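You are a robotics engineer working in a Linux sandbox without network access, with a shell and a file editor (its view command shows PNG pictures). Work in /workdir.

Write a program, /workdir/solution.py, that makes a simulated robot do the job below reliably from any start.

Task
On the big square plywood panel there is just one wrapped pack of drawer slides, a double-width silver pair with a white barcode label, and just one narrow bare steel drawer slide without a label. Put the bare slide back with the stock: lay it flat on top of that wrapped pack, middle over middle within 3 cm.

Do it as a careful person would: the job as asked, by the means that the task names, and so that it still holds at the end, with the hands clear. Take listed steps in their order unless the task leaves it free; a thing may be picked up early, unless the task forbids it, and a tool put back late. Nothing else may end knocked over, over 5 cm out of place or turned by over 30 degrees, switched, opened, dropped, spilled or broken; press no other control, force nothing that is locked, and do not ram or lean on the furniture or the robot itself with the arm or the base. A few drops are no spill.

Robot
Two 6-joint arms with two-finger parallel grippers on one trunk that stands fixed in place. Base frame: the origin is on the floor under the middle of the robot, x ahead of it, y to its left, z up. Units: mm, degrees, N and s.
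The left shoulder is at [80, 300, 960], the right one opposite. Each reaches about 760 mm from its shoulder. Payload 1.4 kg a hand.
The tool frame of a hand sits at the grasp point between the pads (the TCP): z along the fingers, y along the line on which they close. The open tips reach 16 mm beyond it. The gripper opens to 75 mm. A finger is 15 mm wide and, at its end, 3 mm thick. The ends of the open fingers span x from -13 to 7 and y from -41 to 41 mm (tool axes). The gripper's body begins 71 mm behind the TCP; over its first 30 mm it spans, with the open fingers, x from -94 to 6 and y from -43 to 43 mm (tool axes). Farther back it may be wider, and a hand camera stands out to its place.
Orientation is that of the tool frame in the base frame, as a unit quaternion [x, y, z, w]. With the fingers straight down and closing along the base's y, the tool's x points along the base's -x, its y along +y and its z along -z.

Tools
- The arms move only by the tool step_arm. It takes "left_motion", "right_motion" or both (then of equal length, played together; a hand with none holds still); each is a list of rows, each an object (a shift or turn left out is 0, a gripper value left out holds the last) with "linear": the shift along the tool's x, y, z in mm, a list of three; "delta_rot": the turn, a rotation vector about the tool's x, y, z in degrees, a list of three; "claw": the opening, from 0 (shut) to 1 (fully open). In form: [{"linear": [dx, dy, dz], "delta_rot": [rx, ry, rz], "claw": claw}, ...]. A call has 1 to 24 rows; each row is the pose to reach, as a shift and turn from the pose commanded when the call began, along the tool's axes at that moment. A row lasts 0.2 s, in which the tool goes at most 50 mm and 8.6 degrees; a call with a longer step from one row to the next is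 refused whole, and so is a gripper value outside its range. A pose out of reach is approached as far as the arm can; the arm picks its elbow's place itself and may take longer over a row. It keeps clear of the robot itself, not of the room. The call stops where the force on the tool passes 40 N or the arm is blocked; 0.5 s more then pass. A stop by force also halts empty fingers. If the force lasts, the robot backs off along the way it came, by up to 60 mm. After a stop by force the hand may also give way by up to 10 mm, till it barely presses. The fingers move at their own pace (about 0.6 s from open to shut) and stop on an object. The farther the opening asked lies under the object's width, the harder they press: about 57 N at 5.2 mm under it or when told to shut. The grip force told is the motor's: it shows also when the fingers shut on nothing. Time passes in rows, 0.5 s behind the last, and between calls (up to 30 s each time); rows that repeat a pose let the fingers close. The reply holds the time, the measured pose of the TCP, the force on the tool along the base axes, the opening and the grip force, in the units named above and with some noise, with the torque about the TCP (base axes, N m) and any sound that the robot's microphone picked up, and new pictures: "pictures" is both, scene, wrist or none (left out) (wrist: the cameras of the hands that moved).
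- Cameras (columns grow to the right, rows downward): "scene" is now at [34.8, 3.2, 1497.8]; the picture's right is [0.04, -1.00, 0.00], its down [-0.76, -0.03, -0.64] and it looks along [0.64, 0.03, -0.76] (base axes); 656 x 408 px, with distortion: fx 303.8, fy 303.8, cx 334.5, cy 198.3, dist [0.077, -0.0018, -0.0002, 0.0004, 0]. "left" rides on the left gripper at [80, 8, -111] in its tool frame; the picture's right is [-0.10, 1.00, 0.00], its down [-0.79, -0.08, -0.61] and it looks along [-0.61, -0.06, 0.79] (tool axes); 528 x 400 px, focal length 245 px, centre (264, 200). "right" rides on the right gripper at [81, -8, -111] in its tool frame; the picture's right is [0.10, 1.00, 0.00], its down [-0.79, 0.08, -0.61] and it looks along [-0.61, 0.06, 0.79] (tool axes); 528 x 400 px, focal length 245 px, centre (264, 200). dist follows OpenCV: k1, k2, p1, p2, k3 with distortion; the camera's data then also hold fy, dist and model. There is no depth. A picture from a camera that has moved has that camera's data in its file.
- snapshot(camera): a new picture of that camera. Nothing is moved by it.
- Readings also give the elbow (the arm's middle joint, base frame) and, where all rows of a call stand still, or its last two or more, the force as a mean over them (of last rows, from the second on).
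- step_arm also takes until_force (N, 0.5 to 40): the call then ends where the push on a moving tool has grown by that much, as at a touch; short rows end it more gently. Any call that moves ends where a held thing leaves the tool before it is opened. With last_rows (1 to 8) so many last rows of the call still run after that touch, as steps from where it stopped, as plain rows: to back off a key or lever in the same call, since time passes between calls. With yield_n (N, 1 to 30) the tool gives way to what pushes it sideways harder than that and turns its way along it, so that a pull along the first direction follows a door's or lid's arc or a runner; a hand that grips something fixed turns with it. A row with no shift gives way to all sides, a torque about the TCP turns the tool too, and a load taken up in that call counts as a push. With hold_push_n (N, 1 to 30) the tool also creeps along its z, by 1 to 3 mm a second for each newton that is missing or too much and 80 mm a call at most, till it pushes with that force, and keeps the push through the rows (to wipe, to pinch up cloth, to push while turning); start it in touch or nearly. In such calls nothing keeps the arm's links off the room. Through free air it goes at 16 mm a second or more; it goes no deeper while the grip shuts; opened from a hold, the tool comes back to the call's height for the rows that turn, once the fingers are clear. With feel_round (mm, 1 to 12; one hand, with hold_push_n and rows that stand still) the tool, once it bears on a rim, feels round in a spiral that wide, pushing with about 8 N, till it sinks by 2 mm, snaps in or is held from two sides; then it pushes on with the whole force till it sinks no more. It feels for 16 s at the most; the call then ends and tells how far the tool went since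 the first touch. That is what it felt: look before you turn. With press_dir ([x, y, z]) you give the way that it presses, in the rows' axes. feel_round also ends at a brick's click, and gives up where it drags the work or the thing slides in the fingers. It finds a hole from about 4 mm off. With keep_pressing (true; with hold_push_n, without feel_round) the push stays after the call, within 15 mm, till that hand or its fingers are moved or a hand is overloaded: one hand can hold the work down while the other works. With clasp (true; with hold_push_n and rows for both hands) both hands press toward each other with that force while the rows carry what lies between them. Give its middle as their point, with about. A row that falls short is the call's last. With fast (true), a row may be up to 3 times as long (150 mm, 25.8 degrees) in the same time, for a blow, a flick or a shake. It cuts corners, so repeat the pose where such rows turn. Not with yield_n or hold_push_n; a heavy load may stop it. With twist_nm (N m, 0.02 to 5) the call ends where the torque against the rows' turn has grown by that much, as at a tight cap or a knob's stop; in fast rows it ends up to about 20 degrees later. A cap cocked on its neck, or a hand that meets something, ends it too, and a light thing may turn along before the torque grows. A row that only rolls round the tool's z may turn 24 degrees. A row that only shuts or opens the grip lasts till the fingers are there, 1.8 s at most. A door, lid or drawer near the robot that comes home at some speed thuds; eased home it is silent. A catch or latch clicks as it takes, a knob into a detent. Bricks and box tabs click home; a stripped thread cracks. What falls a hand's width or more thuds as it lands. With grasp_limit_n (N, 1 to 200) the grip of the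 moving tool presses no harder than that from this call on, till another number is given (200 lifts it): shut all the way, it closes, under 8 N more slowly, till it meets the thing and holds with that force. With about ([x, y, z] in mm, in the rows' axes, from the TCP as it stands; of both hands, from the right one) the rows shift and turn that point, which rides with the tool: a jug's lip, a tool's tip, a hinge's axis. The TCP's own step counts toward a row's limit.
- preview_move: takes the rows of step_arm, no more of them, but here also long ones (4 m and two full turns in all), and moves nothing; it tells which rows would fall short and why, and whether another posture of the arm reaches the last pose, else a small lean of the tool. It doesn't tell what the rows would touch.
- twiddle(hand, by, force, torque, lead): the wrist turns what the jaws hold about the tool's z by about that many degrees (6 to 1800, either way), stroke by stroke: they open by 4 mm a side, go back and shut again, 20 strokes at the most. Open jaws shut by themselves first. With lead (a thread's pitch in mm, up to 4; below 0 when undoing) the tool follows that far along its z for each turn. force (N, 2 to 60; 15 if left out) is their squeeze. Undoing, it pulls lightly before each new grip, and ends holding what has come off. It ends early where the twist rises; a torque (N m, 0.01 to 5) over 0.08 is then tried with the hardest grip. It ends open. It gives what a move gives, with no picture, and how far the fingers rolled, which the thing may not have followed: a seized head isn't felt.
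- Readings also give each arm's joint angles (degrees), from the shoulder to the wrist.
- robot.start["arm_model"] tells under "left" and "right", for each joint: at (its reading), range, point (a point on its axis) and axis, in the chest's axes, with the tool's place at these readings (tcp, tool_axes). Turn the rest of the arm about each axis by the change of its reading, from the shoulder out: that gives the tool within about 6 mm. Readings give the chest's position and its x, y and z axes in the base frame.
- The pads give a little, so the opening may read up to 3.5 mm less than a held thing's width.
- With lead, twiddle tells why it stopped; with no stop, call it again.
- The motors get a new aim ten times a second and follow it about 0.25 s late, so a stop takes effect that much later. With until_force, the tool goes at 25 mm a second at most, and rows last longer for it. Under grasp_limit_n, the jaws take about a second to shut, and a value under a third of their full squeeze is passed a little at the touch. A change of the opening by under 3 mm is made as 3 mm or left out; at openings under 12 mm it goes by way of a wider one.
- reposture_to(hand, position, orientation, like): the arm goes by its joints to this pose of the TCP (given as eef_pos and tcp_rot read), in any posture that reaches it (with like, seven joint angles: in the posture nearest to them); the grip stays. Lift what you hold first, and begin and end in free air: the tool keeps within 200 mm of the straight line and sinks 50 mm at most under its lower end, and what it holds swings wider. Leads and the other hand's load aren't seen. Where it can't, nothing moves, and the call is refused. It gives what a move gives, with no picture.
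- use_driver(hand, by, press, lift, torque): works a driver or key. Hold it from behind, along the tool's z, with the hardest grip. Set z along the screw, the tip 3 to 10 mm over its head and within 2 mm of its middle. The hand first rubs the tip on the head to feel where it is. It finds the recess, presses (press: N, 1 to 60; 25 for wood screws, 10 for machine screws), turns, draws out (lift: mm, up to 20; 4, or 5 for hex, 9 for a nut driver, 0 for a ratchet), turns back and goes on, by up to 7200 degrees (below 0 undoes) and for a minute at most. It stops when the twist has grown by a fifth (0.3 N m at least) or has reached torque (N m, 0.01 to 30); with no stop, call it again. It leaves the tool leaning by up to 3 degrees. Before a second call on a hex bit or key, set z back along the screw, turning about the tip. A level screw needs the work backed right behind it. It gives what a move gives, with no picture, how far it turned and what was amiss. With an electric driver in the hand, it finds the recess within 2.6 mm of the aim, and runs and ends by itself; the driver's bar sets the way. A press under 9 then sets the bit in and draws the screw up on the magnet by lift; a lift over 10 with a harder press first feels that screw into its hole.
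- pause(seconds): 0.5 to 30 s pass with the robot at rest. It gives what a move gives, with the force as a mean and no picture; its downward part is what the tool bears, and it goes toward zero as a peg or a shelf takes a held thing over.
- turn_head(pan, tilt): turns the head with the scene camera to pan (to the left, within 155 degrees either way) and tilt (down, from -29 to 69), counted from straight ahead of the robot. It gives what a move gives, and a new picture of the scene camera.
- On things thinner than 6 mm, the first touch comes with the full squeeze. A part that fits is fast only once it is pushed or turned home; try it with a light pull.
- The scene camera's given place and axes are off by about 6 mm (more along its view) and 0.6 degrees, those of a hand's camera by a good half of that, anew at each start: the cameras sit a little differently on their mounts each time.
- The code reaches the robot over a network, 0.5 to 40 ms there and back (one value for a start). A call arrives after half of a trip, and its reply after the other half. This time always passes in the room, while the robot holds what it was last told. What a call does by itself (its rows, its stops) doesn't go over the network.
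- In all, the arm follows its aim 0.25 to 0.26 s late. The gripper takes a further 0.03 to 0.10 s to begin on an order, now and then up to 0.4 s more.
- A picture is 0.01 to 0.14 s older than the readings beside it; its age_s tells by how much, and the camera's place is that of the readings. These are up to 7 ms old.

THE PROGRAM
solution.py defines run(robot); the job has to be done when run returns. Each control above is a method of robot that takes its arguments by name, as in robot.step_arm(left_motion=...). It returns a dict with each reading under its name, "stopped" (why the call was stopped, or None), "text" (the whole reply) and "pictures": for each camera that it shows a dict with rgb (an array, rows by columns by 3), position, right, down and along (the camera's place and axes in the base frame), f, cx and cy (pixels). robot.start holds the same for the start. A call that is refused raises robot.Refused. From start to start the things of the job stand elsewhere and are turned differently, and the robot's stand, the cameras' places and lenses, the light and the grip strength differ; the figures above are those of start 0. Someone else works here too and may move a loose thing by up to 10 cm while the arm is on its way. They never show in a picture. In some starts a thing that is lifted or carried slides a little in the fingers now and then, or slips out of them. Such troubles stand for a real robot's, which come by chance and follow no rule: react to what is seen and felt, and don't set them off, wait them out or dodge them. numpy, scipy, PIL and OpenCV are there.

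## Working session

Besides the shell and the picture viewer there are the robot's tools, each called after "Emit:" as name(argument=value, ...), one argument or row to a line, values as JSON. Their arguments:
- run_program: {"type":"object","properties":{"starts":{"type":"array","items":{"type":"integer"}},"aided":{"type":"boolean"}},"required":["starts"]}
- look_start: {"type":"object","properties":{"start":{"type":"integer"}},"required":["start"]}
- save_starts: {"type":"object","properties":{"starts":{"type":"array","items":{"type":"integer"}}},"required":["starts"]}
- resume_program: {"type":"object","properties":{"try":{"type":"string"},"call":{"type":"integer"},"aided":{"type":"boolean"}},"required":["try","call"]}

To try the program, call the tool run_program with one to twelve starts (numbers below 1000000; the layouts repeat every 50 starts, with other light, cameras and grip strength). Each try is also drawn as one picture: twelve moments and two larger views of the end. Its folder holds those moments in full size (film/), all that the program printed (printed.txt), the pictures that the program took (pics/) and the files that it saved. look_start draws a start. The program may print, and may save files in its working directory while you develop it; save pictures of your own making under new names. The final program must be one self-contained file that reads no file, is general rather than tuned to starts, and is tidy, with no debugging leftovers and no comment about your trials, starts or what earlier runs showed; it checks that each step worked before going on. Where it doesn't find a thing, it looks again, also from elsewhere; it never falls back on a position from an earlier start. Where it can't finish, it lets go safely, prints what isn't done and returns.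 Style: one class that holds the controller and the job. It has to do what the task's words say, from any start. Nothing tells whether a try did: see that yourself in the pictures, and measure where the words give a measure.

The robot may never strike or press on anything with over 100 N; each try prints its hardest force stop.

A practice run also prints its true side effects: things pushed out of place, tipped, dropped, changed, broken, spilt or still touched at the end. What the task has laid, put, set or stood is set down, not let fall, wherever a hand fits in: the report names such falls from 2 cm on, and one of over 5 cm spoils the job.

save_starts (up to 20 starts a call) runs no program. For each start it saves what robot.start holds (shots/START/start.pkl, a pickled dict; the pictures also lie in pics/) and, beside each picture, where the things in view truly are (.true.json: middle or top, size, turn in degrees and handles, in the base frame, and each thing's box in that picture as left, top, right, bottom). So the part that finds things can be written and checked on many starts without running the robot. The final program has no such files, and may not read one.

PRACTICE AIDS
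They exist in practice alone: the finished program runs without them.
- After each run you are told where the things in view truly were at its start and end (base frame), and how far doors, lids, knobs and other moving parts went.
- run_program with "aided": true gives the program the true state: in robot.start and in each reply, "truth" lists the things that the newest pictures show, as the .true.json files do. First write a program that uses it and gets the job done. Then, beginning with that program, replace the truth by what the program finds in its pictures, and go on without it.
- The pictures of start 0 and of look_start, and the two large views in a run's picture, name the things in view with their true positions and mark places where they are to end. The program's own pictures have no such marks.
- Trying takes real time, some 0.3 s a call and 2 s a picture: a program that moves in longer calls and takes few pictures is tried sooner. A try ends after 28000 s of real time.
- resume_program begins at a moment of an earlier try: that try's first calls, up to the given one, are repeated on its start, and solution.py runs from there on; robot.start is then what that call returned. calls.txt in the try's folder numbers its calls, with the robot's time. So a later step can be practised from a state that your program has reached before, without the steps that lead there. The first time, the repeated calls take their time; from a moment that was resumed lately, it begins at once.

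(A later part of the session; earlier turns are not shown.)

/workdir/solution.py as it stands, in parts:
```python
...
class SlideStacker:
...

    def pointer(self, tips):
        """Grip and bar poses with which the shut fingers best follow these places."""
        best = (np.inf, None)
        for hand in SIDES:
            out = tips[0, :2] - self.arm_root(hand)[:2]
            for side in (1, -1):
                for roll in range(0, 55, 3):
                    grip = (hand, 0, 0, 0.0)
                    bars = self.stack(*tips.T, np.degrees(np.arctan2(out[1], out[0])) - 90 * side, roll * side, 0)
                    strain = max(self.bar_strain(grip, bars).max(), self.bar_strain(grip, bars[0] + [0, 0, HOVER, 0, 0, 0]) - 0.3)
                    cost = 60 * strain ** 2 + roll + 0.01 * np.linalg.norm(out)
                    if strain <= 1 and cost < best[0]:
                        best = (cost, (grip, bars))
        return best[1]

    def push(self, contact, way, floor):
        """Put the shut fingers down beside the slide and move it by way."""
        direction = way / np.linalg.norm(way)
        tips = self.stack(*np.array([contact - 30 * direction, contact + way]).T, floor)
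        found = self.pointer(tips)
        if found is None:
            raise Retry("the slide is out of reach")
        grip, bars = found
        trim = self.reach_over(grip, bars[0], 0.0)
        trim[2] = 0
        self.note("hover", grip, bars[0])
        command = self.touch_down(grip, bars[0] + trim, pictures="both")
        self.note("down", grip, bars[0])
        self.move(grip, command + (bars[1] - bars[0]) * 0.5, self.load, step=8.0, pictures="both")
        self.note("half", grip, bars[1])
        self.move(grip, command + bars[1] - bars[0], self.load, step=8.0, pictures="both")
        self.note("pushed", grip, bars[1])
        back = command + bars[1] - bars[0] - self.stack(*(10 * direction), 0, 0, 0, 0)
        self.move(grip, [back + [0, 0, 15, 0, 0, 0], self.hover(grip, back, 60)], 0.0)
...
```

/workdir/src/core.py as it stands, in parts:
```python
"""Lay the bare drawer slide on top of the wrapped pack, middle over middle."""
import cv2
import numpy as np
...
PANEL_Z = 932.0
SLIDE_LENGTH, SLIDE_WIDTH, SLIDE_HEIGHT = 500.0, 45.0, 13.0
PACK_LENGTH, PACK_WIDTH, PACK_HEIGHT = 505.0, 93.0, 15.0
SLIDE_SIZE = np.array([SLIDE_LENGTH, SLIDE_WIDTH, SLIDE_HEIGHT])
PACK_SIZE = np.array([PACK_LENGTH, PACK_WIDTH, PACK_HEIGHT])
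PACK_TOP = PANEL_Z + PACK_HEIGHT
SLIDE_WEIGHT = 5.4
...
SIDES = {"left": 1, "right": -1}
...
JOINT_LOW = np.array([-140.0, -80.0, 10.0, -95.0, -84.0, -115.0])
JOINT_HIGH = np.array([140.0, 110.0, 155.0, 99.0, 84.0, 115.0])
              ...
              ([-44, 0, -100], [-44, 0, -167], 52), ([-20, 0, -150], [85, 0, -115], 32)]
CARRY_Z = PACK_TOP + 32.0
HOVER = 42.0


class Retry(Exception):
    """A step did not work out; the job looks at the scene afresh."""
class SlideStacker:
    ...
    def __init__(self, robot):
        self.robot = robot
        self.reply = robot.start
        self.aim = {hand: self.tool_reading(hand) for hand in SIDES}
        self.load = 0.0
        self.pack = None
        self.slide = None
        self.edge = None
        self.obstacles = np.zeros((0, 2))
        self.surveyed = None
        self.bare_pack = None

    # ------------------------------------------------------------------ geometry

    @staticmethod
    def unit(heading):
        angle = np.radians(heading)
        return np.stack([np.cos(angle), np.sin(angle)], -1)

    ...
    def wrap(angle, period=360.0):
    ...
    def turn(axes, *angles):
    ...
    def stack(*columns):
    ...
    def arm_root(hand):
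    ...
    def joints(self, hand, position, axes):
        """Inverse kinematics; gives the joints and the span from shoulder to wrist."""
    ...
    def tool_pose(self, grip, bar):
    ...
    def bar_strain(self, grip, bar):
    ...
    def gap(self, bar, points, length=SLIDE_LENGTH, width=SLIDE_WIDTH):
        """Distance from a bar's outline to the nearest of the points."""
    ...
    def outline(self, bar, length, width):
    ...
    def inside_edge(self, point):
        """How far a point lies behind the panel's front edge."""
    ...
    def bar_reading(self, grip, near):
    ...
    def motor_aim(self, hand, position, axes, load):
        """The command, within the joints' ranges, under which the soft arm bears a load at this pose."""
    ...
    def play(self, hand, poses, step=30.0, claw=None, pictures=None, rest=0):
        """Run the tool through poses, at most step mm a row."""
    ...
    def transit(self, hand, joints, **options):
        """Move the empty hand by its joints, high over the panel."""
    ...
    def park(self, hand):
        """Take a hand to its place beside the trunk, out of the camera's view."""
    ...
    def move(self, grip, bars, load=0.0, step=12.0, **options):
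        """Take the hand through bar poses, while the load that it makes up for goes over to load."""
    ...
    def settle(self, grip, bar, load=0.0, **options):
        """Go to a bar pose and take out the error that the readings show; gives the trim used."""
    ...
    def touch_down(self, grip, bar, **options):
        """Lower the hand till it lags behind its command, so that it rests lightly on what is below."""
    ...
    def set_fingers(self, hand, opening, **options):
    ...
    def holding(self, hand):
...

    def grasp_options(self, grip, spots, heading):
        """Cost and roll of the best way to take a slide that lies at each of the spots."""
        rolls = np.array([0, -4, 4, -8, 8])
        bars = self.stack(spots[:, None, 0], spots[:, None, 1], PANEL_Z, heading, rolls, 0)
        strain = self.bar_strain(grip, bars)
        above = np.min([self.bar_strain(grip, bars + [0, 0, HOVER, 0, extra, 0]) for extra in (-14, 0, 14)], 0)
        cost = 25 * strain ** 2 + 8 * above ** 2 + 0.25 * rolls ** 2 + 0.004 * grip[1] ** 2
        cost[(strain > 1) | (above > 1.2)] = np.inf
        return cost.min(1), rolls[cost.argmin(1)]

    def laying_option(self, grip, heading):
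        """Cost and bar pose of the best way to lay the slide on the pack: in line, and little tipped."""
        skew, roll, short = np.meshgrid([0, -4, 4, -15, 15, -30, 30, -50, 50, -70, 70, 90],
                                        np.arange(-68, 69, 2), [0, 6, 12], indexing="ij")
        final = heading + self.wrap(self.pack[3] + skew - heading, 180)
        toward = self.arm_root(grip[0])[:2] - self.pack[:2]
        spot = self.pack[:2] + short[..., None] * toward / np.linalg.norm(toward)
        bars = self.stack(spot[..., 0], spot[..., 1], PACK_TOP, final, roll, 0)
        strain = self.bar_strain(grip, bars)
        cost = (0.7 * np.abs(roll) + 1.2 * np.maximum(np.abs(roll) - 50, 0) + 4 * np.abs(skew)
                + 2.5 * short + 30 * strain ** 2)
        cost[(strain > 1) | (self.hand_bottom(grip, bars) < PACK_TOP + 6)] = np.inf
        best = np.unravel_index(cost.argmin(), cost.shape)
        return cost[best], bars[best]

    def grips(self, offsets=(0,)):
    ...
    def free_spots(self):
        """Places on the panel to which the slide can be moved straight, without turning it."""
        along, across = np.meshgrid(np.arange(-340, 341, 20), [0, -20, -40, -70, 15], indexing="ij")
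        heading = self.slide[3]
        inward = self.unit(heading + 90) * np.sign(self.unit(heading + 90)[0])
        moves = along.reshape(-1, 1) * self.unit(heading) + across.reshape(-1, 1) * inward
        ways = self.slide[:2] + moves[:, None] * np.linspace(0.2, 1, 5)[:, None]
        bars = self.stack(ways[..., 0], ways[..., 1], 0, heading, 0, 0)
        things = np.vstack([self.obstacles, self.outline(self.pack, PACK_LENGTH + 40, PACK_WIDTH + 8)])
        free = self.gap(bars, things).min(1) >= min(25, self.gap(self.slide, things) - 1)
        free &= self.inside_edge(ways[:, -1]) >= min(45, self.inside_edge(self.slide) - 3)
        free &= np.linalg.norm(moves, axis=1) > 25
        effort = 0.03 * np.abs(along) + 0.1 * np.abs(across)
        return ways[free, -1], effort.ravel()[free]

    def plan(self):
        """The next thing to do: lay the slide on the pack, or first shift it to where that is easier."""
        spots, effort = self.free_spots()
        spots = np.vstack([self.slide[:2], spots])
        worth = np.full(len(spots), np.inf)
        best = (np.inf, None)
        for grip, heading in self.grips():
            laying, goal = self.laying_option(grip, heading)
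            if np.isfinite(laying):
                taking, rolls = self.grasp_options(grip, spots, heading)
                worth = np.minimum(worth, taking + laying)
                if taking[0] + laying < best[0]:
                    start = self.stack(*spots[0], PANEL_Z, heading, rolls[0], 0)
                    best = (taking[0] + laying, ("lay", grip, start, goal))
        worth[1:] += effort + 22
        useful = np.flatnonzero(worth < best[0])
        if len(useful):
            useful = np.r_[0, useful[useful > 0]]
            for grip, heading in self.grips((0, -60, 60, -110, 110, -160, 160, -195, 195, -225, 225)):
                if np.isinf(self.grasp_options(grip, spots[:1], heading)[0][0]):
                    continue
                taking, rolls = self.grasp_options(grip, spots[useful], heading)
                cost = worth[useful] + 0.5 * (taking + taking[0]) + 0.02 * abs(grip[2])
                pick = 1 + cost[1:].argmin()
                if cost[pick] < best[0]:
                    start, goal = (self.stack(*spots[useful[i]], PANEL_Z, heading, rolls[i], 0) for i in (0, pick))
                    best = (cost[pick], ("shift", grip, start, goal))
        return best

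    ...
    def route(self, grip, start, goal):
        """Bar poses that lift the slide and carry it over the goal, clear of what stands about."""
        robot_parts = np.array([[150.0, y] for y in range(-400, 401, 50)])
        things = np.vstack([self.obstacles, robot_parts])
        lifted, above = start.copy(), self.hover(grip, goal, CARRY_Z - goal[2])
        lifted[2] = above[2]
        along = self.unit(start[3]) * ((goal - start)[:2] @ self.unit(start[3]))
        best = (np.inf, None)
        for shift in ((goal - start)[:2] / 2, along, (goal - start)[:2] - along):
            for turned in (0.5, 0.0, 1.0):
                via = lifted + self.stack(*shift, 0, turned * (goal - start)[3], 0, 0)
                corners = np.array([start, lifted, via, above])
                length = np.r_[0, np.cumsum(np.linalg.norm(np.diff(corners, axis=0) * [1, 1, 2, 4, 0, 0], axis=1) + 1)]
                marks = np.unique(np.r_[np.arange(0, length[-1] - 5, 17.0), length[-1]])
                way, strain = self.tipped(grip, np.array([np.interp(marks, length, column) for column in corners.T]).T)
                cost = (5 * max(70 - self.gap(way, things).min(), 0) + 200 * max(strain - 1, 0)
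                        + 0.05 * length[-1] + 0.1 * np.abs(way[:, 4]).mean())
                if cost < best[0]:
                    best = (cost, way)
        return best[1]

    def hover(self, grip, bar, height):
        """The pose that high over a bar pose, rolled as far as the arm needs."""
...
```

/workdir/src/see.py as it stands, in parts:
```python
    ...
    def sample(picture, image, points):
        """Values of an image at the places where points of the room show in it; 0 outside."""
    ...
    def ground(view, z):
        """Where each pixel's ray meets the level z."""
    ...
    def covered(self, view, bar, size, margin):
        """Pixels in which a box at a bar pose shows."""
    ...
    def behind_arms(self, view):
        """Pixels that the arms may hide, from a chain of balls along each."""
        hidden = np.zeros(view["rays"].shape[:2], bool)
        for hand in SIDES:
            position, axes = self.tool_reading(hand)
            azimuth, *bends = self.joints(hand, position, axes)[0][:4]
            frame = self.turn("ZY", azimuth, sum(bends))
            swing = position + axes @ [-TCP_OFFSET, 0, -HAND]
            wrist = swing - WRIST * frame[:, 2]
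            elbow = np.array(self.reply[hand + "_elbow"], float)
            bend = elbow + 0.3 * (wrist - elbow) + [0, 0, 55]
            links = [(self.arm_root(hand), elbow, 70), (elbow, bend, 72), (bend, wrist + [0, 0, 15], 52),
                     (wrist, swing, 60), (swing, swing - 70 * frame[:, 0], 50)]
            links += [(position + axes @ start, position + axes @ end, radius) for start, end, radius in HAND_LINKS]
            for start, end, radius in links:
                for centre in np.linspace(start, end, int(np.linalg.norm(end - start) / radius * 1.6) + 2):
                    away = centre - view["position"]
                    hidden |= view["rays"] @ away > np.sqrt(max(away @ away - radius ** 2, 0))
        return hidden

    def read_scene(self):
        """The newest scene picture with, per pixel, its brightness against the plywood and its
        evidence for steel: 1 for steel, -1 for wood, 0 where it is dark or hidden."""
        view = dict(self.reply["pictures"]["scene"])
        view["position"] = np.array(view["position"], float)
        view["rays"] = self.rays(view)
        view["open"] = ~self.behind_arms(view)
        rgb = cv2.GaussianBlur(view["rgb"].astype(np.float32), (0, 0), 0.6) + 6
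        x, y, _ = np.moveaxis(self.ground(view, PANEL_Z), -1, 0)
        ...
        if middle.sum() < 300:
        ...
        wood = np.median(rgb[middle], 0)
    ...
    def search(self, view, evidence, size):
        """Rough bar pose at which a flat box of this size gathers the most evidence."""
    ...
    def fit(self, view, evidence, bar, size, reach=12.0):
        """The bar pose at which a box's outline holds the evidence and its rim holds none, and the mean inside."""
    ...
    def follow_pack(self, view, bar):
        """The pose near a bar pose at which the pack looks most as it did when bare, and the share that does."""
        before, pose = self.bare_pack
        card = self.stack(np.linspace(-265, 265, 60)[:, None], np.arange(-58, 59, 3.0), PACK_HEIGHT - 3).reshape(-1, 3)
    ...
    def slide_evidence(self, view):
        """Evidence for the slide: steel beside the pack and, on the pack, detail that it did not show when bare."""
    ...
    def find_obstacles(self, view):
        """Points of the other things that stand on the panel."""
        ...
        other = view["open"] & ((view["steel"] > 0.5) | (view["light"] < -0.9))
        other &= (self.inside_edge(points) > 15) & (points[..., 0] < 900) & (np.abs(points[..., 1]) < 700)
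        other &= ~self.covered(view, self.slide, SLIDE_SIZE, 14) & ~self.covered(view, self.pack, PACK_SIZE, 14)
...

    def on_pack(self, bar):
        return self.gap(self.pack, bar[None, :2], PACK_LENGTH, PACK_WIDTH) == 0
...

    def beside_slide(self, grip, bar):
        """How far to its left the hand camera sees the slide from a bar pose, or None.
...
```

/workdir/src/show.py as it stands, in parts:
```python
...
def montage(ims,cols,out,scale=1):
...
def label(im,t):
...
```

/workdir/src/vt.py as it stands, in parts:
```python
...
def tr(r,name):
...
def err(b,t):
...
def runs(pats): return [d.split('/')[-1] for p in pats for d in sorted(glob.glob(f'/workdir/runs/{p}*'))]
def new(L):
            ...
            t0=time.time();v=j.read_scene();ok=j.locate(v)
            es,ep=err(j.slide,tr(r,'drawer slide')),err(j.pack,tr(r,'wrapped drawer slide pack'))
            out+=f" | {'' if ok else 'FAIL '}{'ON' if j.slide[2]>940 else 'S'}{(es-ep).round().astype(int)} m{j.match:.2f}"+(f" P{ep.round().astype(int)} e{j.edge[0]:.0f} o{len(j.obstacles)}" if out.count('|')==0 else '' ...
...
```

View /workdir/pics/m.png

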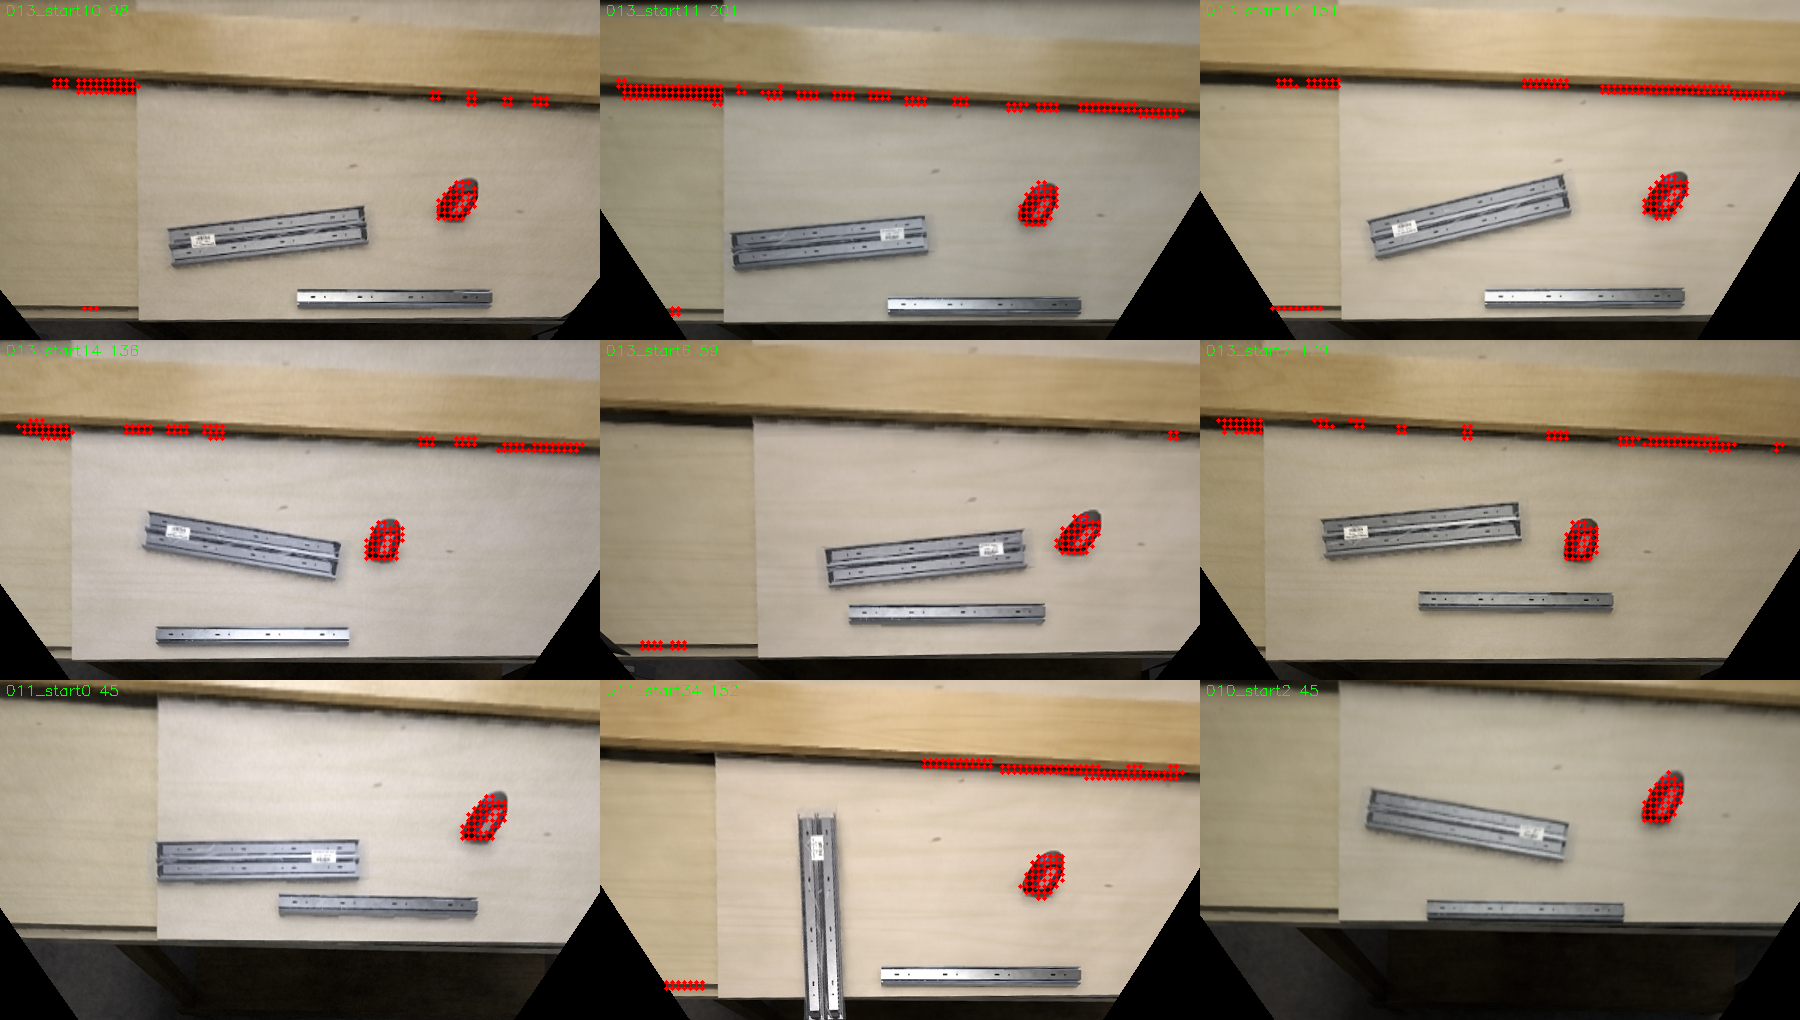

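```bash
cd /workdir/src; python - <<'EOF'
s=open('see.py').read()
s=s.replace("other &= (self.inside_edge(points) > 15)","other &= (self.inside_edge(points) > 40)")
s=s.replace("links = [(self.arm_root(hand), elbow, 70), (elbow, bend, 72),","links = [(self.arm_root(hand), elbow, 82), (elbow, bend, 80),")
a=s.index('    def on_pack(self');b=s.index('    def beside_slide')
s=s[:a]+'''    def pack_gap(self, points):
        """Distance from the pack's outline to the nearest of the points."""
        return self.gap(self.pack, points, PACK_LENGTH, PACK_WIDTH)

    def clearance(self, bars):
        """Distance between the pack and a slide at each bar pose."""
        return self.gap(bars, self.outline(self.pack, PACK_LENGTH, PACK_WIDTH))

    def locate(self, view):
        """Find the pack and the slide in a view of the whole panel."""
        pack, likeness = self.follow_pack(view, self.pack) if self.bare_pack else (None, 0.0)
        if likeness < 0.3 or self.fit(view, view["steel"], pack, PACK_SIZE, reach=0.5)[1] < self.bare_pack[2] - 0.05:
            pack, match = self.fit(view, view["steel"], self.search(view, view["steel"], PACK_SIZE), PACK_SIZE)
            if match < 0.5:
                raise Retry("the pack was not found")
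            if self.bare_pack:
                pack[3] = self.pack[3] + self.wrap(pack[3] - self.pack[3], 180)
                pack = self.follow_pack(view, pack)[0]
        self.pack = pack
        evidence = self.slide_evidence(view)
        slide, match = self.fit(view, evidence, self.search(view, evidence, SLIDE_SIZE), SLIDE_SIZE)
        sight = (slide[:3] - view["position"]) / (PANEL_Z - view["position"][2])
        raised = slide + self.stack(*(sight * PACK_HEIGHT), 0, 0, 0)
        if self.pack_gap(raised[None, :2]) == 0:
            slide, match = self.fit(view, evidence, raised, SLIDE_SIZE, reach=5.0)
        elif self.clearance(slide) == 0:
            slide[:2] = (slide[:2] + raised[:2]) / 2
        if match < 0.25:
            raise Retry("the slide was not found")
        self.match = match
        self.slide = slide
        if self.bare_pack is None or self.clearance(slide) > 30:
            self.bare_pack = (view, pack, self.fit(view, view["steel"], pack, PACK_SIZE, reach=0.5)[1])
        self.obstacles = self.find_obstacles(view)
        self.surveyed = view

    def survey(self):
        """Look at the panel with the arms out of the way, from other sides too if need be."""
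        for hand in SIDES:
            self.park(hand)
        for pan, tilt in HEAD_POSES:
            self.reply = self.robot.turn_head(pan=pan, tilt=tilt)
            try:
                return self.locate(self.read_scene())
            except Retry as problem:
                print("Looking again:", problem)
        raise Retry("the slide and the pack are not both in sight")

    def disturbed(self, carried=None):
        """Whether steel has come or gone since the survey, other than by the slide's being carried to a bar pose."""
        view = self.read_scene()
        points = self.ground(view, PANEL_Z)
        flipped = view["steel"] * self.surveyed["steel"] < -0.5
        flipped &= (points[..., 0] < 1000) & (np.abs(points[..., 1]) < 650)
        if carried is not None:
            flipped &= ~np.where(view["steel"] > 0, self.covered(view, carried, SLIDE_SIZE, np.array([45, 35, 35])),
                                 self.covered(view, self.slide, SLIDE_SIZE, 15.0))
        count = ndimage.binary_opening(flipped, np.ones((3, 3))).sum()
        self.count = count
        if count <= self.flicker:
            return False
        self.flicker *= 2
        return True

'''+s[b:]
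s=s.replace("before, pose = self.bare_pack","before, pose, _ = self.bare_pack")
a=s.index('    def beside_slide')
s=s[:a]+'''    def sight_slide(self, hand, spot):
        """Measure with the hand camera how far across the slide lies from where the scene camera put it.

        The slide shows as two bands rich in edges, with a plain middle and plain ground outside.
        On the pack, whose slides look the same, the last measure stays.
        """
        if self.pack_gap(spot[None]) < SLIDE_WIDTH / 2 + 10:
            return
        picture = self.reply["pictures"][hand]
        light = np.log(cv2.GaussianBlur(picture["rgb"].astype(np.float32), (0, 0), 0.7).mean(-1) + 12)
        heading = self.slide[3] + 180 * (self.unit(self.slide[3]) @ self.aim[hand][1][:2, 0] > 0)
        along = np.arange(-60.0, 50.0, 2)
        along = along[np.abs(along + (spot - self.slide[:2]) @ self.unit(heading)) < SLIDE_LENGTH / 2 - 20]
        across = np.arange(-75.0, 75.1, 0.5)
        offsets = np.arange(-32.0, 32.5, 0.5)
        side = self.unit(heading + 90)
        best = (0.4, None)
        for skew in np.arange(-7, 7.5, 1.0):
            x, y = np.moveaxis(spot + along[:, None, None] * self.unit(heading + skew) + across[:, None] * side, -1, 0)
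            strip = self.sample(picture, light, self.stack(x, y, PANEL_Z + SLIDE_HEIGHT - 2))
            edges = np.tanh(np.abs(np.median(np.gradient(strip, axis=1), 0)) / 0.035)
            for scale in np.arange(0.85, 1.2, 0.04):
                def band(low, high):
                    return np.interp(offsets[:, None] + scale * np.linspace(low, high, 20), across, edges).mean(1)

                rails = np.array([band(-24, -12), band(12, 24)])
                score = rails.min(0) + 0.5 * rails.mean(0) - band(-8, 8) - 0.4 * (band(-34, -27) + band(27, 34))
                if score.max() > best[0]:
                    best = (score.max(), offsets[score.argmax()])
        self.match = best[0]
        if best[1] is not None:
            self.sight_error += (best[1] - self.sight_error @ side) * side
'''
open('see.py','w').write(s)

c=open('core.py').read()
c=c.replace('''CARRY_Z = PACK_TOP + 32.0
HOVER = 42.0
''','''
# The job (mm, N, degrees).
HEAD_POSES = [(0, 48), (20, 44), (-20, 44), (0, 60)]
HOVER = 42.0
CARRY_HEIGHT = 32.0
DRAG_PRESS, DRAG_SLACK = 3.0, 18.0
EDGE_MARGIN = 26.0
TOLERANCE = 21.0
ROUNDS = 20
''')
c=c.replace('''        self.bare_pack = None

''','''        self.bare_pack = None
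        self.sight_error = np.zeros(2)
        self.lay_error = np.zeros(2)
        self.flicker = 60
        self.held = None
        self.laid = False

''',1)
a=c.index('    def grasp_options');b=c.index('    def laying_option')
c=c[:a]+'''    def grasp_options(self, grip, spots, heading):
        """Cost and roll of the best way to take a slide that lies at each of the spots."""
        rolls = np.array([0, -4, 4, -8, 8, -11, 11])
        bars = self.stack(spots[:, None, 0], spots[:, None, 1], PANEL_Z, heading, rolls, 0)
        strain = self.bar_strain(grip, bars)
        above = np.min([self.bar_strain(grip, bars + [0, 0, HOVER, 0, extra, 0]) for extra in (-14, 0, 14)], 0)
        cost = 25 * strain ** 2 + 8 * above ** 2 + 0.25 * rolls ** 2 + 0.004 * grip[1] ** 2 + 60 * (np.abs(rolls) > 8)
        cost[(strain > 1) | (above > 1.2)] = np.inf
        palms = spots + grip[2] * self.unit(heading)
        fingers = palms[:, None] + self.stack([-12, 12, -12, 12], [-41, -41, 41, 41]) @ self.turn("Z", -heading)[:2, :2]
        cost[(self.pack_gap(fingers) < 8) & (self.pack_gap(palms[:, None]) + self.pack_gap(spots[:, None]) > 0)] = np.inf
        cost[self.gap(self.stack(*palms.T, 0, heading), self.obstacles, 200, 100) < 10] = np.inf
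        return cost.min(1), rolls[cost.argmin(1)]

'''+c[b:]
c=c.replace('''        spot = self.pack[:2] + short[..., None] * toward / np.linalg.norm(toward)''','''        spot = self.pack[:2] - self.lay_error + short[..., None] * toward / np.linalg.norm(toward)''')
c=c.replace("[0, -20, -40, -70, 15]","[0, -20, -40, -70, -110, 15, 50]")
c=c.replace('''        free &= np.linalg.norm(moves, axis=1) > 25
''','''        free &= (np.linalg.norm(moves, axis=1) > 25) & (self.clearance(bars[:, -1]) > 12)
''')
c=c.replace('''        best = (np.inf, None)
        for grip, heading in self.grips():
''','''        flat = self.slide[2] == PACK_TOP or self.clearance(self.slide) > 0
        best = (np.inf, None)
        for grip, heading in self.grips():
''')
c=c.replace('''                if taking[0] + laying < best[0]:
                    start = self.stack(*spots[0], PANEL_Z, heading, rolls[0], 0)
                    best = (taking[0] + laying, ("lay", grip, start, goal))''','''                if flat and taking[0] + laying < best[0]:
                    start = self.stack(*self.slide[:3], heading, rolls[0], 0)
                    best = (taking[0] + laying, (self.lay, grip, start, goal))''')
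c=c.replace('''        useful = np.flatnonzero(worth < best[0])
        if len(useful):
            useful = np.r_[0, useful[useful > 0]]
''','''        useful = np.r_[0, 1 + np.flatnonzero(worth[1:] < best[0])]
        if len(useful) > 1:
''')
c=c.replace('''                    start, goal = (self.stack(*spots[useful[i]], PANEL_Z, heading, rolls[i], 0) for i in (0, pick))
                    best = (cost[pick], ("shift", grip, start, goal))''','''                    start = self.stack(*self.slide[:3], heading, rolls[0], 0)
                    goal = self.stack(*spots[useful[pick]], PANEL_Z, heading, rolls[pick], 0)
                    best = (cost[pick], (self.shift, grip, start, goal))''')
c=c.replace("self.hover(grip, goal, CARRY_Z - goal[2])","self.hover(grip, goal, CARRY_HEIGHT - 0.3 * max(abs(goal[4]) - 35, 0))")
c+='''
    def pointer(self, tips):
        """Grip and bar poses with which the shut fingers best follow these places, or None."""
        best = (np.inf, None)
        for hand in SIDES:
            grip = (hand, 0, 0, 0.0)
            out = tips[0, :2] - self.arm_root(hand)[:2]
            for side in (1, -1):
                for roll in range(0, 67, 3):
                    bars = self.stack(*tips.T, np.degrees(np.arctan2(out[1], out[0])) - 90 * side, roll * side, 0)
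                    above = self.bar_strain(grip, self.hover(grip, bars[0], HOVER))
                    strain = max(self.bar_strain(grip, bars).max(), above - 0.2)
                    cost = 60 * strain ** 2 + roll + 0.01 * np.linalg.norm(out)
                    if strain <= 1 and cost < best[0]:
                        best = (cost, (grip, bars))
        return best[1]

    def drag_way(self):
        """The move across itself that brings the slide nearer to an arm and clear of the pack, or None."""
        lengths = np.r_[0, np.arange(15, 131, 5), -np.arange(15, 131, 5)]
        moves = lengths[:, None] * self.unit(self.slide[3] + 90)
        ways = self.slide[:2] + moves[:, None] * np.linspace(0.2, 1, 5)[:, None]
        bars = self.stack(ways[..., 0], ways[..., 1], 0, self.slide[3], 0, 0)
        ends, room = ways[:, -1], self.clearance(bars)
        cost = np.min([np.linalg.norm(ends - self.arm_root(hand)[:2], axis=1) for hand in SIDES], 0)
        cost = np.maximum(cost, 430) + 3 * np.maximum(45 - room[:, -1], 0) + 0.1 * np.abs(lengths)
        allowed = (self.inside_edge(ends) >= EDGE_MARGIN) & (self.gap(bars, self.obstacles).min(1) > 15)
        allowed &= room.min(1) >= min(room[0, 0], 15)
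        if self.slide[2] < PACK_TOP and room[0, 0] == 0:
            allowed &= self.pack_gap(ways[:, :1]) > self.pack_gap(ways[0, :1])
        cost[1:][~allowed[1:]] = np.inf
        return moves[cost.argmin()] if cost.argmin() else None
'''
open('core.py','w').write(c)
EOF
cat > job.py <<'EOF'

    # ------------------------------------------------------------------ the job

    def reach_over(self, grip, bar, opening):
        """Bring the empty hand over a bar pose on the slide; gives the trim that lands it there."""
        hand = grip[0]
        high = self.tool_pose(grip, self.hover(grip, bar, HOVER + 45))
        self.transit(hand, np.clip(self.joints(hand, *high)[0], JOINT_LOW, JOINT_HIGH), claw=opening / 75.0)
        trim = self.settle(grip, self.hover(grip, bar, HOVER), pictures="both")
        moved = self.disturbed()
        if not moved:
            self.sight_slide(hand, bar[:2] + grip[2] * self.unit(bar[3]))
        self.note("hover", grip, bar)
        if moved:
            raise Retry("something on the panel has been moved")
        return trim * [1, 1, 0, 1, 1, 1] + self.stack(*self.sight_error, 0, 0, 0, 0)

    def take(self, grip, bar):
        """Grip the slide; gives how far from the bar pose the readings put it."""
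        self.touch_down(grip, bar + self.reach_over(grip, bar, 75.0))
        self.set_fingers(grip[0], 0.0)
        self.held, self.laid = grip, False
        self.note("grip", grip, bar)
        if not self.holding(grip[0]):
            raise Retry("the fingers missed the slide")
        return (self.bar_reading(grip, bar) - bar) * [1, 1, 0, 1, 0, 0]

    def let_go(self, hand):
        """Open the fingers a little, so that the slide settles flat, and draw them out along themselves."""
        self.set_fingers(hand, max(55.0, min(self.reply[hand + "_grip_width"] + 8, 75.0)))
        self.held, self.load = None, 0.0
        position, axes = self.aim[hand]
        away = np.array([0, 0, 1.0]) - axes[:, 2]
        away /= np.linalg.norm(away)
        self.play(hand, [self.motor_aim(hand, position + way * away, axes, 0.0) for way in (15, 30, 45, 65)], step=10.0)

    def shift(self, grip, start, goal):
        """Move the slide to a better place on the panel."""
        error = self.take(grip, start)
        way = np.linspace(start, goal, int(np.linalg.norm((goal - start)[:2]) / 15) + 2) + error
        way[:, 2] = start[2]
        way = np.array([self.hover(grip, bar, 16) for bar in way])
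        load = SLIDE_WEIGHT * 250 / (250 + abs(grip[2]))
        self.move(grip, way[:1], load, step=8.0)
        self.move(grip, way[1:], load, step=16.0)
        trim = self.settle(grip, way[-1], load) * [1, 1, 0, 1, 1, 1]
        self.note("shifted", grip, goal)
        self.touch_down(grip, goal + error + trim)
        self.let_go(grip[0])

    def lay(self, grip, start, goal):
        """Carry the slide over the pack and set it down there; back to its place if the pack has gone."""
        error = self.take(grip, start)
        way = self.route(grip, start + error, goal + error)
        lift = np.argmax(way[:, 2] > way[-1, 2] - 1) + 1
        self.move(grip, way[1:lift], SLIDE_WEIGHT, step=10.0)
        self.move(grip, way[lift:], SLIDE_WEIGHT, step=30.0, pictures="scene")
        if not self.holding(grip[0]):
            raise Retry("the slide has left the fingers")
        moved = self.disturbed(way[-1] - error)
        self.note("over", grip, way[-1])
        if moved:
            self.move(grip, way[lift - 1:-1][::-1], SLIDE_WEIGHT, step=30.0)
            self.touch_down(grip, start + error)
        else:
            self.touch_down(grip, goal + error)
            self.laid = self.holding(grip[0])
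        self.note("set", grip, goal + error)
        self.let_go(grip[0])

    def drag(self, way):
        """Press the shut fingertips on the slide's middle and draw it across the panel by way."""
        way = way * (1 + DRAG_SLACK / np.linalg.norm(way))
        found = self.pointer(self.stack(*(self.slide[:2] + np.outer([0, 1], way)).T, self.slide[2] + SLIDE_HEIGHT))
        if found is None:
            raise Retry("the slide is out of reach")
        grip, (bar, _) = found
        command = self.touch_down(grip, bar + self.reach_over(grip, bar, 0.0))
        self.laid = False
        self.move(grip, command, -DRAG_PRESS, step=20.0)
        end = self.bar_reading(grip, bar)[:2] + way
        for _ in range(3):
            rest = end - self.bar_reading(grip, bar)[:2]
            if rest @ way < 4 * np.linalg.norm(way):
                break
            command[:2] += rest
            self.move(grip, command, -DRAG_PRESS, step=10.0)
        self.note("dragged", grip, bar)
        bar[:3] = self.bar_reading(grip, bar)[:3]
        self.move(grip, [bar, bar + [0, 0, 20, 0, 0, 0], self.hover(grip, bar, 60)], 0.0, step=20.0)

    def recover(self):
        """After a step has failed: set down what the fingers still hold, and open them."""
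        grip, self.load = self.held, 0.0
        if grip is None:
            return
        if self.holding(grip[0]):
            bar = self.bar_reading(grip, self.slide)
            bar[2], bar[5] = min(bar[2], PANEL_Z), 0
            with contextlib.suppress(Retry):
                self.touch_down(grip, bar)
        self.let_go(grip[0])

    def advance(self):
        """Do the next useful thing; False if there is none."""
        cost, step = self.plan()
        way = self.drag_way() if cost > 170 else None
        self.tell(cost, step, way)
        if way is not None:
            self.drag(way)
        elif step is not None:
            step[0](*step[1:])
        return way is not None or step is not None

    def work(self):
        for rounds_left in range(ROUNDS, -1, -1):
            try:
                self.recover()
                self.survey()
                miss = self.slide[:2] - self.pack[:2]
                if self.laid and self.slide[2] == PACK_TOP:
                    if np.linalg.norm(miss) < TOLERANCE:
                        print(f"Done: the slide lies on the pack, {np.linalg.norm(miss):.0f} mm from its middle.")
                        return
                    self.lay_error = np.clip(self.lay_error + 0.6 * miss, -15, 15)
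                if not rounds_left or not self.advance():
                    break
            except (Retry, self.robot.Refused) as problem:
                print("Trying again:", problem)
        print("Not done: the slide has not been laid on the middle of the pack.")
EOF
sed -i 's/^import cv2$/import contextlib\n\nimport cv2/' core.py
cat > dev.py <<'EOF'


import pickle
np.set_printoptions(precision=1, suppress=True, linewidth=200)


class Spy:
    def __init__(self, robot):
        self.robot, self.start, self.log, self.Refused = robot, robot.start, [["start", robot.start, None]], robot.Refused

    def __getattr__(self, name):
        def call(**kw):
            reply = getattr(self.robot, name)(**kw)
            self.log.append([name, reply, None])
            return reply
        return call


class Dev(SlideStacker):
    def truth(self, name):
        for t in self.reply.get("truth", []):
            if t["name"] == name:
                return t

    def note(self, tag, grip, bar):
        self.robot.log[-1][0] = tag
        self.robot.log[-1][2] = dict(grip=grip, bar=bar.copy(), read=self.bar_reading(grip, bar), aim=self.aim[grip[0]], slide=self.slide, pack=self.pack)
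        t = self.truth("drawer slide") if self.reply.get("pictures") else None
        if tag == "hover":
            print(f" hover n{self.count} w{self.sight_error.round().astype(int)}/{self.match:.2f}")
        if tag == "over":
            print(f" over n{self.count}", *([f"foot {t['foot_top_z'][0]:.0f} z {t['centre'][2]:.0f}"] if t else []))

    def tell(self, cost, step, way):
        print(" plan", np.round(cost), *([step[0].__name__, step[1][:3], int(step[2][4]), step[3][[0, 1, 3, 4]].astype(int)] if step else []), "" if way is None else f"DRAG {way}")

    def locate(self, view):
        self.robot.log[-1][0] = "survey"
        super().locate(view)
        s, p = (self.truth(n) for n in ("drawer slide", "wrapped drawer slide pack"))
        out = f"S {self.slide[:4].astype(int)} m{self.match:.2f} e{self.inside_edge(self.slide):.0f} gap {self.clearance(self.slide):.0f} miss {(self.slide - self.pack)[:2].astype(int)}"
        if s and p:
            true = np.array(s["centre"][:2]) - p["centre"][:2]
            out += f" TRUE {true.astype(int)} z{s['centre'][2]:.0f} t{s['tilt']} yaw{self.wrap(s['yaw'] - p['yaw'], 180):.0f} abs{(self.slide[:2] - s['centre'][:2]).astype(int)}"
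        print(out.replace("[ ", "[").replace("  ", " "))


def run(robot):
    spy = Spy(robot)
    try:
        Dev(spy).work()
    finally:
        pickle.dump(spy.log, open("log.pkl", "wb"))
EOF
cat core.py see.py job.py dev.py > ../solution.py; python -c "
import ast;ast.parse(open('../solution.py').read())"
cat > c6.py <<'EOF'
from vt import *
from multiprocessing import Pool
def one(run):
    L=load(run);j=new(L);out=run[4:]
    for i,(tag,r,x) in enumerate(L):
        j.reply=r
        if tag=='survey':
            try: j.locate(j.read_scene())
            except Retry as e: out+=f' FAIL {e}';continue
            es,ep=err(j.slide,tr(r,'drawer slide')),err(j.pack,tr(r,'wrapped drawer slide pack'))
            out+=f" | {'ON' if j.slide[2]>940 else 'S'}{(es-ep).round().astype(int)} m{j.match:.2f}"
        elif tag in('hover','over') and r.get('pictures'):
            j.flicker=60
            j.disturbed(x['bar'] if tag=='over' else None);out+=f" {tag[0]}:{j.count}"
            if tag=='hover':
                j.aim[x['grip'][0]]=x['aim'];j.match=0
                j.sight_slide(x['grip'][0],j.slide[:2]+x['grip'][2]*j.unit(x['bar'][3]) if x['grip'][3] else j.slide[:2]);out+=f" w{j.sight_error.round().astype(int)}/{j.match:.2f}"
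    return out.replace('[ ','[').replace('  ',' ')
with Pool(2) as p: print('\n'.join(p.map(one,runs(sys.argv[1:]))))
EOF
time python c6.py 009 010 011 013
```

```text
start1 | S[-3 0 0] m0.81 h:0 w[-8 0]/0.79 o:0 | ON[1 -7 0] m0.61
start3 | S[-3 -2 0] m0.49 h:0 w[-7 0]/0.83 o:0 | ON[ 2 -25  1] m0.54
start12 | S[1 4 0] m0.54 h:0 w[-7 0]/0.90 | S[2 3 0] m0.53 h:0 w[-3 0]/0.96 o:0 | ON[-3 -1 -1] m0.55
start16 | S[4 9 -1] m0.49 h:0 w[-7 0]/0.86 | S[4 10 0] m0.53 h:0 w[-3 0]/0.86 | S[7 9 0] m0.53 h:0 w[-9 0]/0.85 o:0 | ON[0 0 -1] m0.82
start17 | S[3 3 0] m0.52
start2 | S[-6 4 -1] m0.77 h:0 w[-5 0]/0.90 | S[-2 5 0] m0.68 h:164 w[-4 0]/0.92 | S[-5 6 0] m0.68 h:34 w[-1 0]/0.95 o:371 | ON[-15 -6  5] m0.41
start25 | S[2 6 0] m0.73 h:0 w[15 0]/0.96 | S[-2 4 0] m0.67 h:0 w[13 0]/0.87 | ON[-2 3 0] m0.75
start37 | S[-3 6 -1] m0.48
start0 | S[-6 0 0] m0.63 h:0 w[0 0]/0.96 | ON[2 -3 -1] m0.69
start17 | S[3 3 0] m0.53 h:0 w[12 0]/0.83 | S[3 2 0] m0.54 h:0 w[3 0]/0.97 | S[5 3 1] m0.57 h:0 w[5 0]/0.75 | S[5 0 -1] m0.95 h:0 w[5 0]/0.00
start25 | S[4 1 -1] m0.75 h:0 w[15 0]/0.98 | S[1 3 0] m0.71 h:0 w[11 0]/0.86 | ON[-6 2 1] m0.56
start30 | S[3 1 -1] m0.60 h:0 w[-5 0]/0.97 | S[5 3 -1] m0.62 h:0 w[-2 0]/0.62 o:0 | ON[-2 2 -1] m0.59
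start34 | S[-8 -5 0] m0.85 h:0 w[-5 0]/0.91 o:0 | ON[-20  4  0] m0.65
start37 | S[0 4 -1] m0.52 h:3498 w[-13  0]/0.98 | S[2 5 -1] m0.47 h:3692 w[-14  0]/1.03 | S[2 6 -1] m0.48 h:2991 w[-14  0]/1.02 | S[2 4 -1] m0.48 h:142 w[-14  0]/1.05
start4 | S[-4 3 0] m0.71 h:0 w[6 0]/0.98 o:0 | ON[-3 -2 0] m0.66
start5 | S[1 -6 0] m0.76 h:0 w[-7 0]/0.73 | S[0 -6 0] m0.80 h:0 w[-1 0]/0.93 o:0 | ON[-2 -4 0] m0.79
start10 | S[0 3 0] m0.74 h:0 w[0 0]/0.95 o:0 | ON[1 -7 0] m0.65
start11 | S[4 5 0] m0.68 h:0 w[9 0]/0.76 | S[5 7 -1] m0.69 h:0 w[9 0]/0.79 o:0 | ON[-1 -1 -1] m0.66
start13 | S[-2 -3 0] m0.79 h:0 w[-4 0]/0.97 o:0 | ON[2 -9 0] m0.75
start14 | S[6 2 0] m0.54 h:0 w[4 0]/0.79 o:0 | ON[2 2 -1] m0.70
start15 | S[3 5 0] m0.81 h:0 w[1 0]/0.85 o:0 | ON[2 -3 -1] m0.61
start18 | S[3 0 0] m0.72 h:0 w[11 0]/0.82 | S[-4 1 0] m0.80 h:0 w[11 0]/0.00 | S[3 3 0] m0.76 h:0 w[11 0]/0.00 | S[8 3 0] m0.91 h:0 w[11 0]/0.00
start19 | S[5 4 0] m0.74 h:0 w[-12  0]/0.85 o:0 | ON[-3 5 0] m0.65
start20 | S[3 -1 0] m0.75 h:0 w[3 0]/0.89 o:0 | ON[0 0 0] m0.67
start6 | S[0 -3 -1] m0.78 h:0 w[-13  0]/0.97 o:0 | ON[2 0 0] m0.81
start7 | S[-2 2 -1] m0.67 h:0 w[3 0]/0.69 | S[-1 3 -1] m0.70 h:0 w[2 0]/0.70 | S[-1 4 -1] m0.68 h:0 w[3 0]/0.73 o:0 | ON[-3 -3 -1] m0.59
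start8 | S[-1 3 -1] m0.83 h:0 w[-20  0]/0.80 o:0 | ON[-3 2 0] m0.61
start9 | S[5 4 1] m0.71 h:0 w[-7 0]/1.04 o:0 | ON[1 4 1] m0.76
real	0m53.077s
user	1m25.820s
sys	0m7.445s
```

```bash
cd /workdir/src; cat > v3.py <<'EOF'
from vt import *
ims=[]
for a in sys.argv[1:]:
    run,tag,k=(a.split(':')+['survey','0'][len(a.split(':'))-1:])[:3]
    L=load(run);j=new(L);n=-1
    for t,r,x in L:
        j.reply=r
        if t==tag: n+=1
        if t=='survey' or (t==tag and n==int(k)):
            v=j.read_scene()
            if t=='survey':
                try: j.locate(v)
                except Retry as e: print(e)
        if t==tag and n==int(k): break
    E=j.slide_evidence(v) if tag=='survey' else v['steel']
    print(a,j.pack,j.slide,getattr(j,'match',None),tr(r,'drawer slide'),tr(r,'wrapped drawer slide pack'))
    rgb=v['rgb'][...,::-1].copy();rgb[~v['open'],0]//=2
    for b,sz in((j.slide,SLIDE_SIZE),(j.pack,PACK_SIZE)):
        if b is not None:
            m=j.covered(v,b,sz,0).astype(np.uint8);rgb[(cv2.dilate(m,np.ones((3,3)))-m)>0]=(0,0,255)
    Ec=cv2.applyColorMap(((E+1)*127).astype(np.uint8),cv2.COLORMAP_TURBO)
    if tag!='survey': Ec[v['steel']*j.surveyed['steel']<-0.5]=(255,0,255)
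    ims+=[label(rgb[40:300,30:630],a),Ec[40:300,30:630]]
montage(ims,2 if len(ims)<13 else 4,'/workdir/pics/m.png',1.1 if len(ims)<13 else 0.8)
EOF
python v3.py 009_start3:survey:1 010_start2:hover:1 010_start2:over:0 010_start2:survey:3 011_start37:hover:0 011_start37:hover:3
```

```text
009_start3:survey:1 [778.1 -24.2 932.  100.3   0.    0. ] [778.7 -47.8 947.   99.7   0.    0. ] 0.5357871129091409 [762. -20.  98.] [763. -21. -80.]
010_start2:hover:1 [760.2  81.1 932.   80.6   0.    0. ] [548.9 -41.  932.   89.8   0.    0. ] 0.6796095586074244 [547. -41.  90.] [756.  86. -99.]
010_start2:over:0 [760.2  81.1 932.   80.6   0.    0. ] [532.1  78.1 932.   87.6   0.    0. ] 0.6762897693494476 [734.  89.  81.] [756.  86. -99.]
010_start2:survey:3 [760.2  81.1 932.   80.5   0.    0. ] [749.5  73.1 947.   84.7   0.    0. ] 0.4128428659312269 [760.  84.  80.] [756.  86. -99.]
011_start37:hover:0 [818.4 104.4 932.   77.8   0.    0. ] [ 595.  -133.2  932.    89.9    0.     0. ] 0.5161991962512587 [ 586. -141.   90.] [809. 101.  77.]
011_start37:hover:3 [818.4 104.4 932.   77.8   0.    0. ] [ 575.  -134.4  932.    90.     0.     0. ] 0.4827272376556273 [ 564. -142.   90.] [809. 101.  77.]
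```

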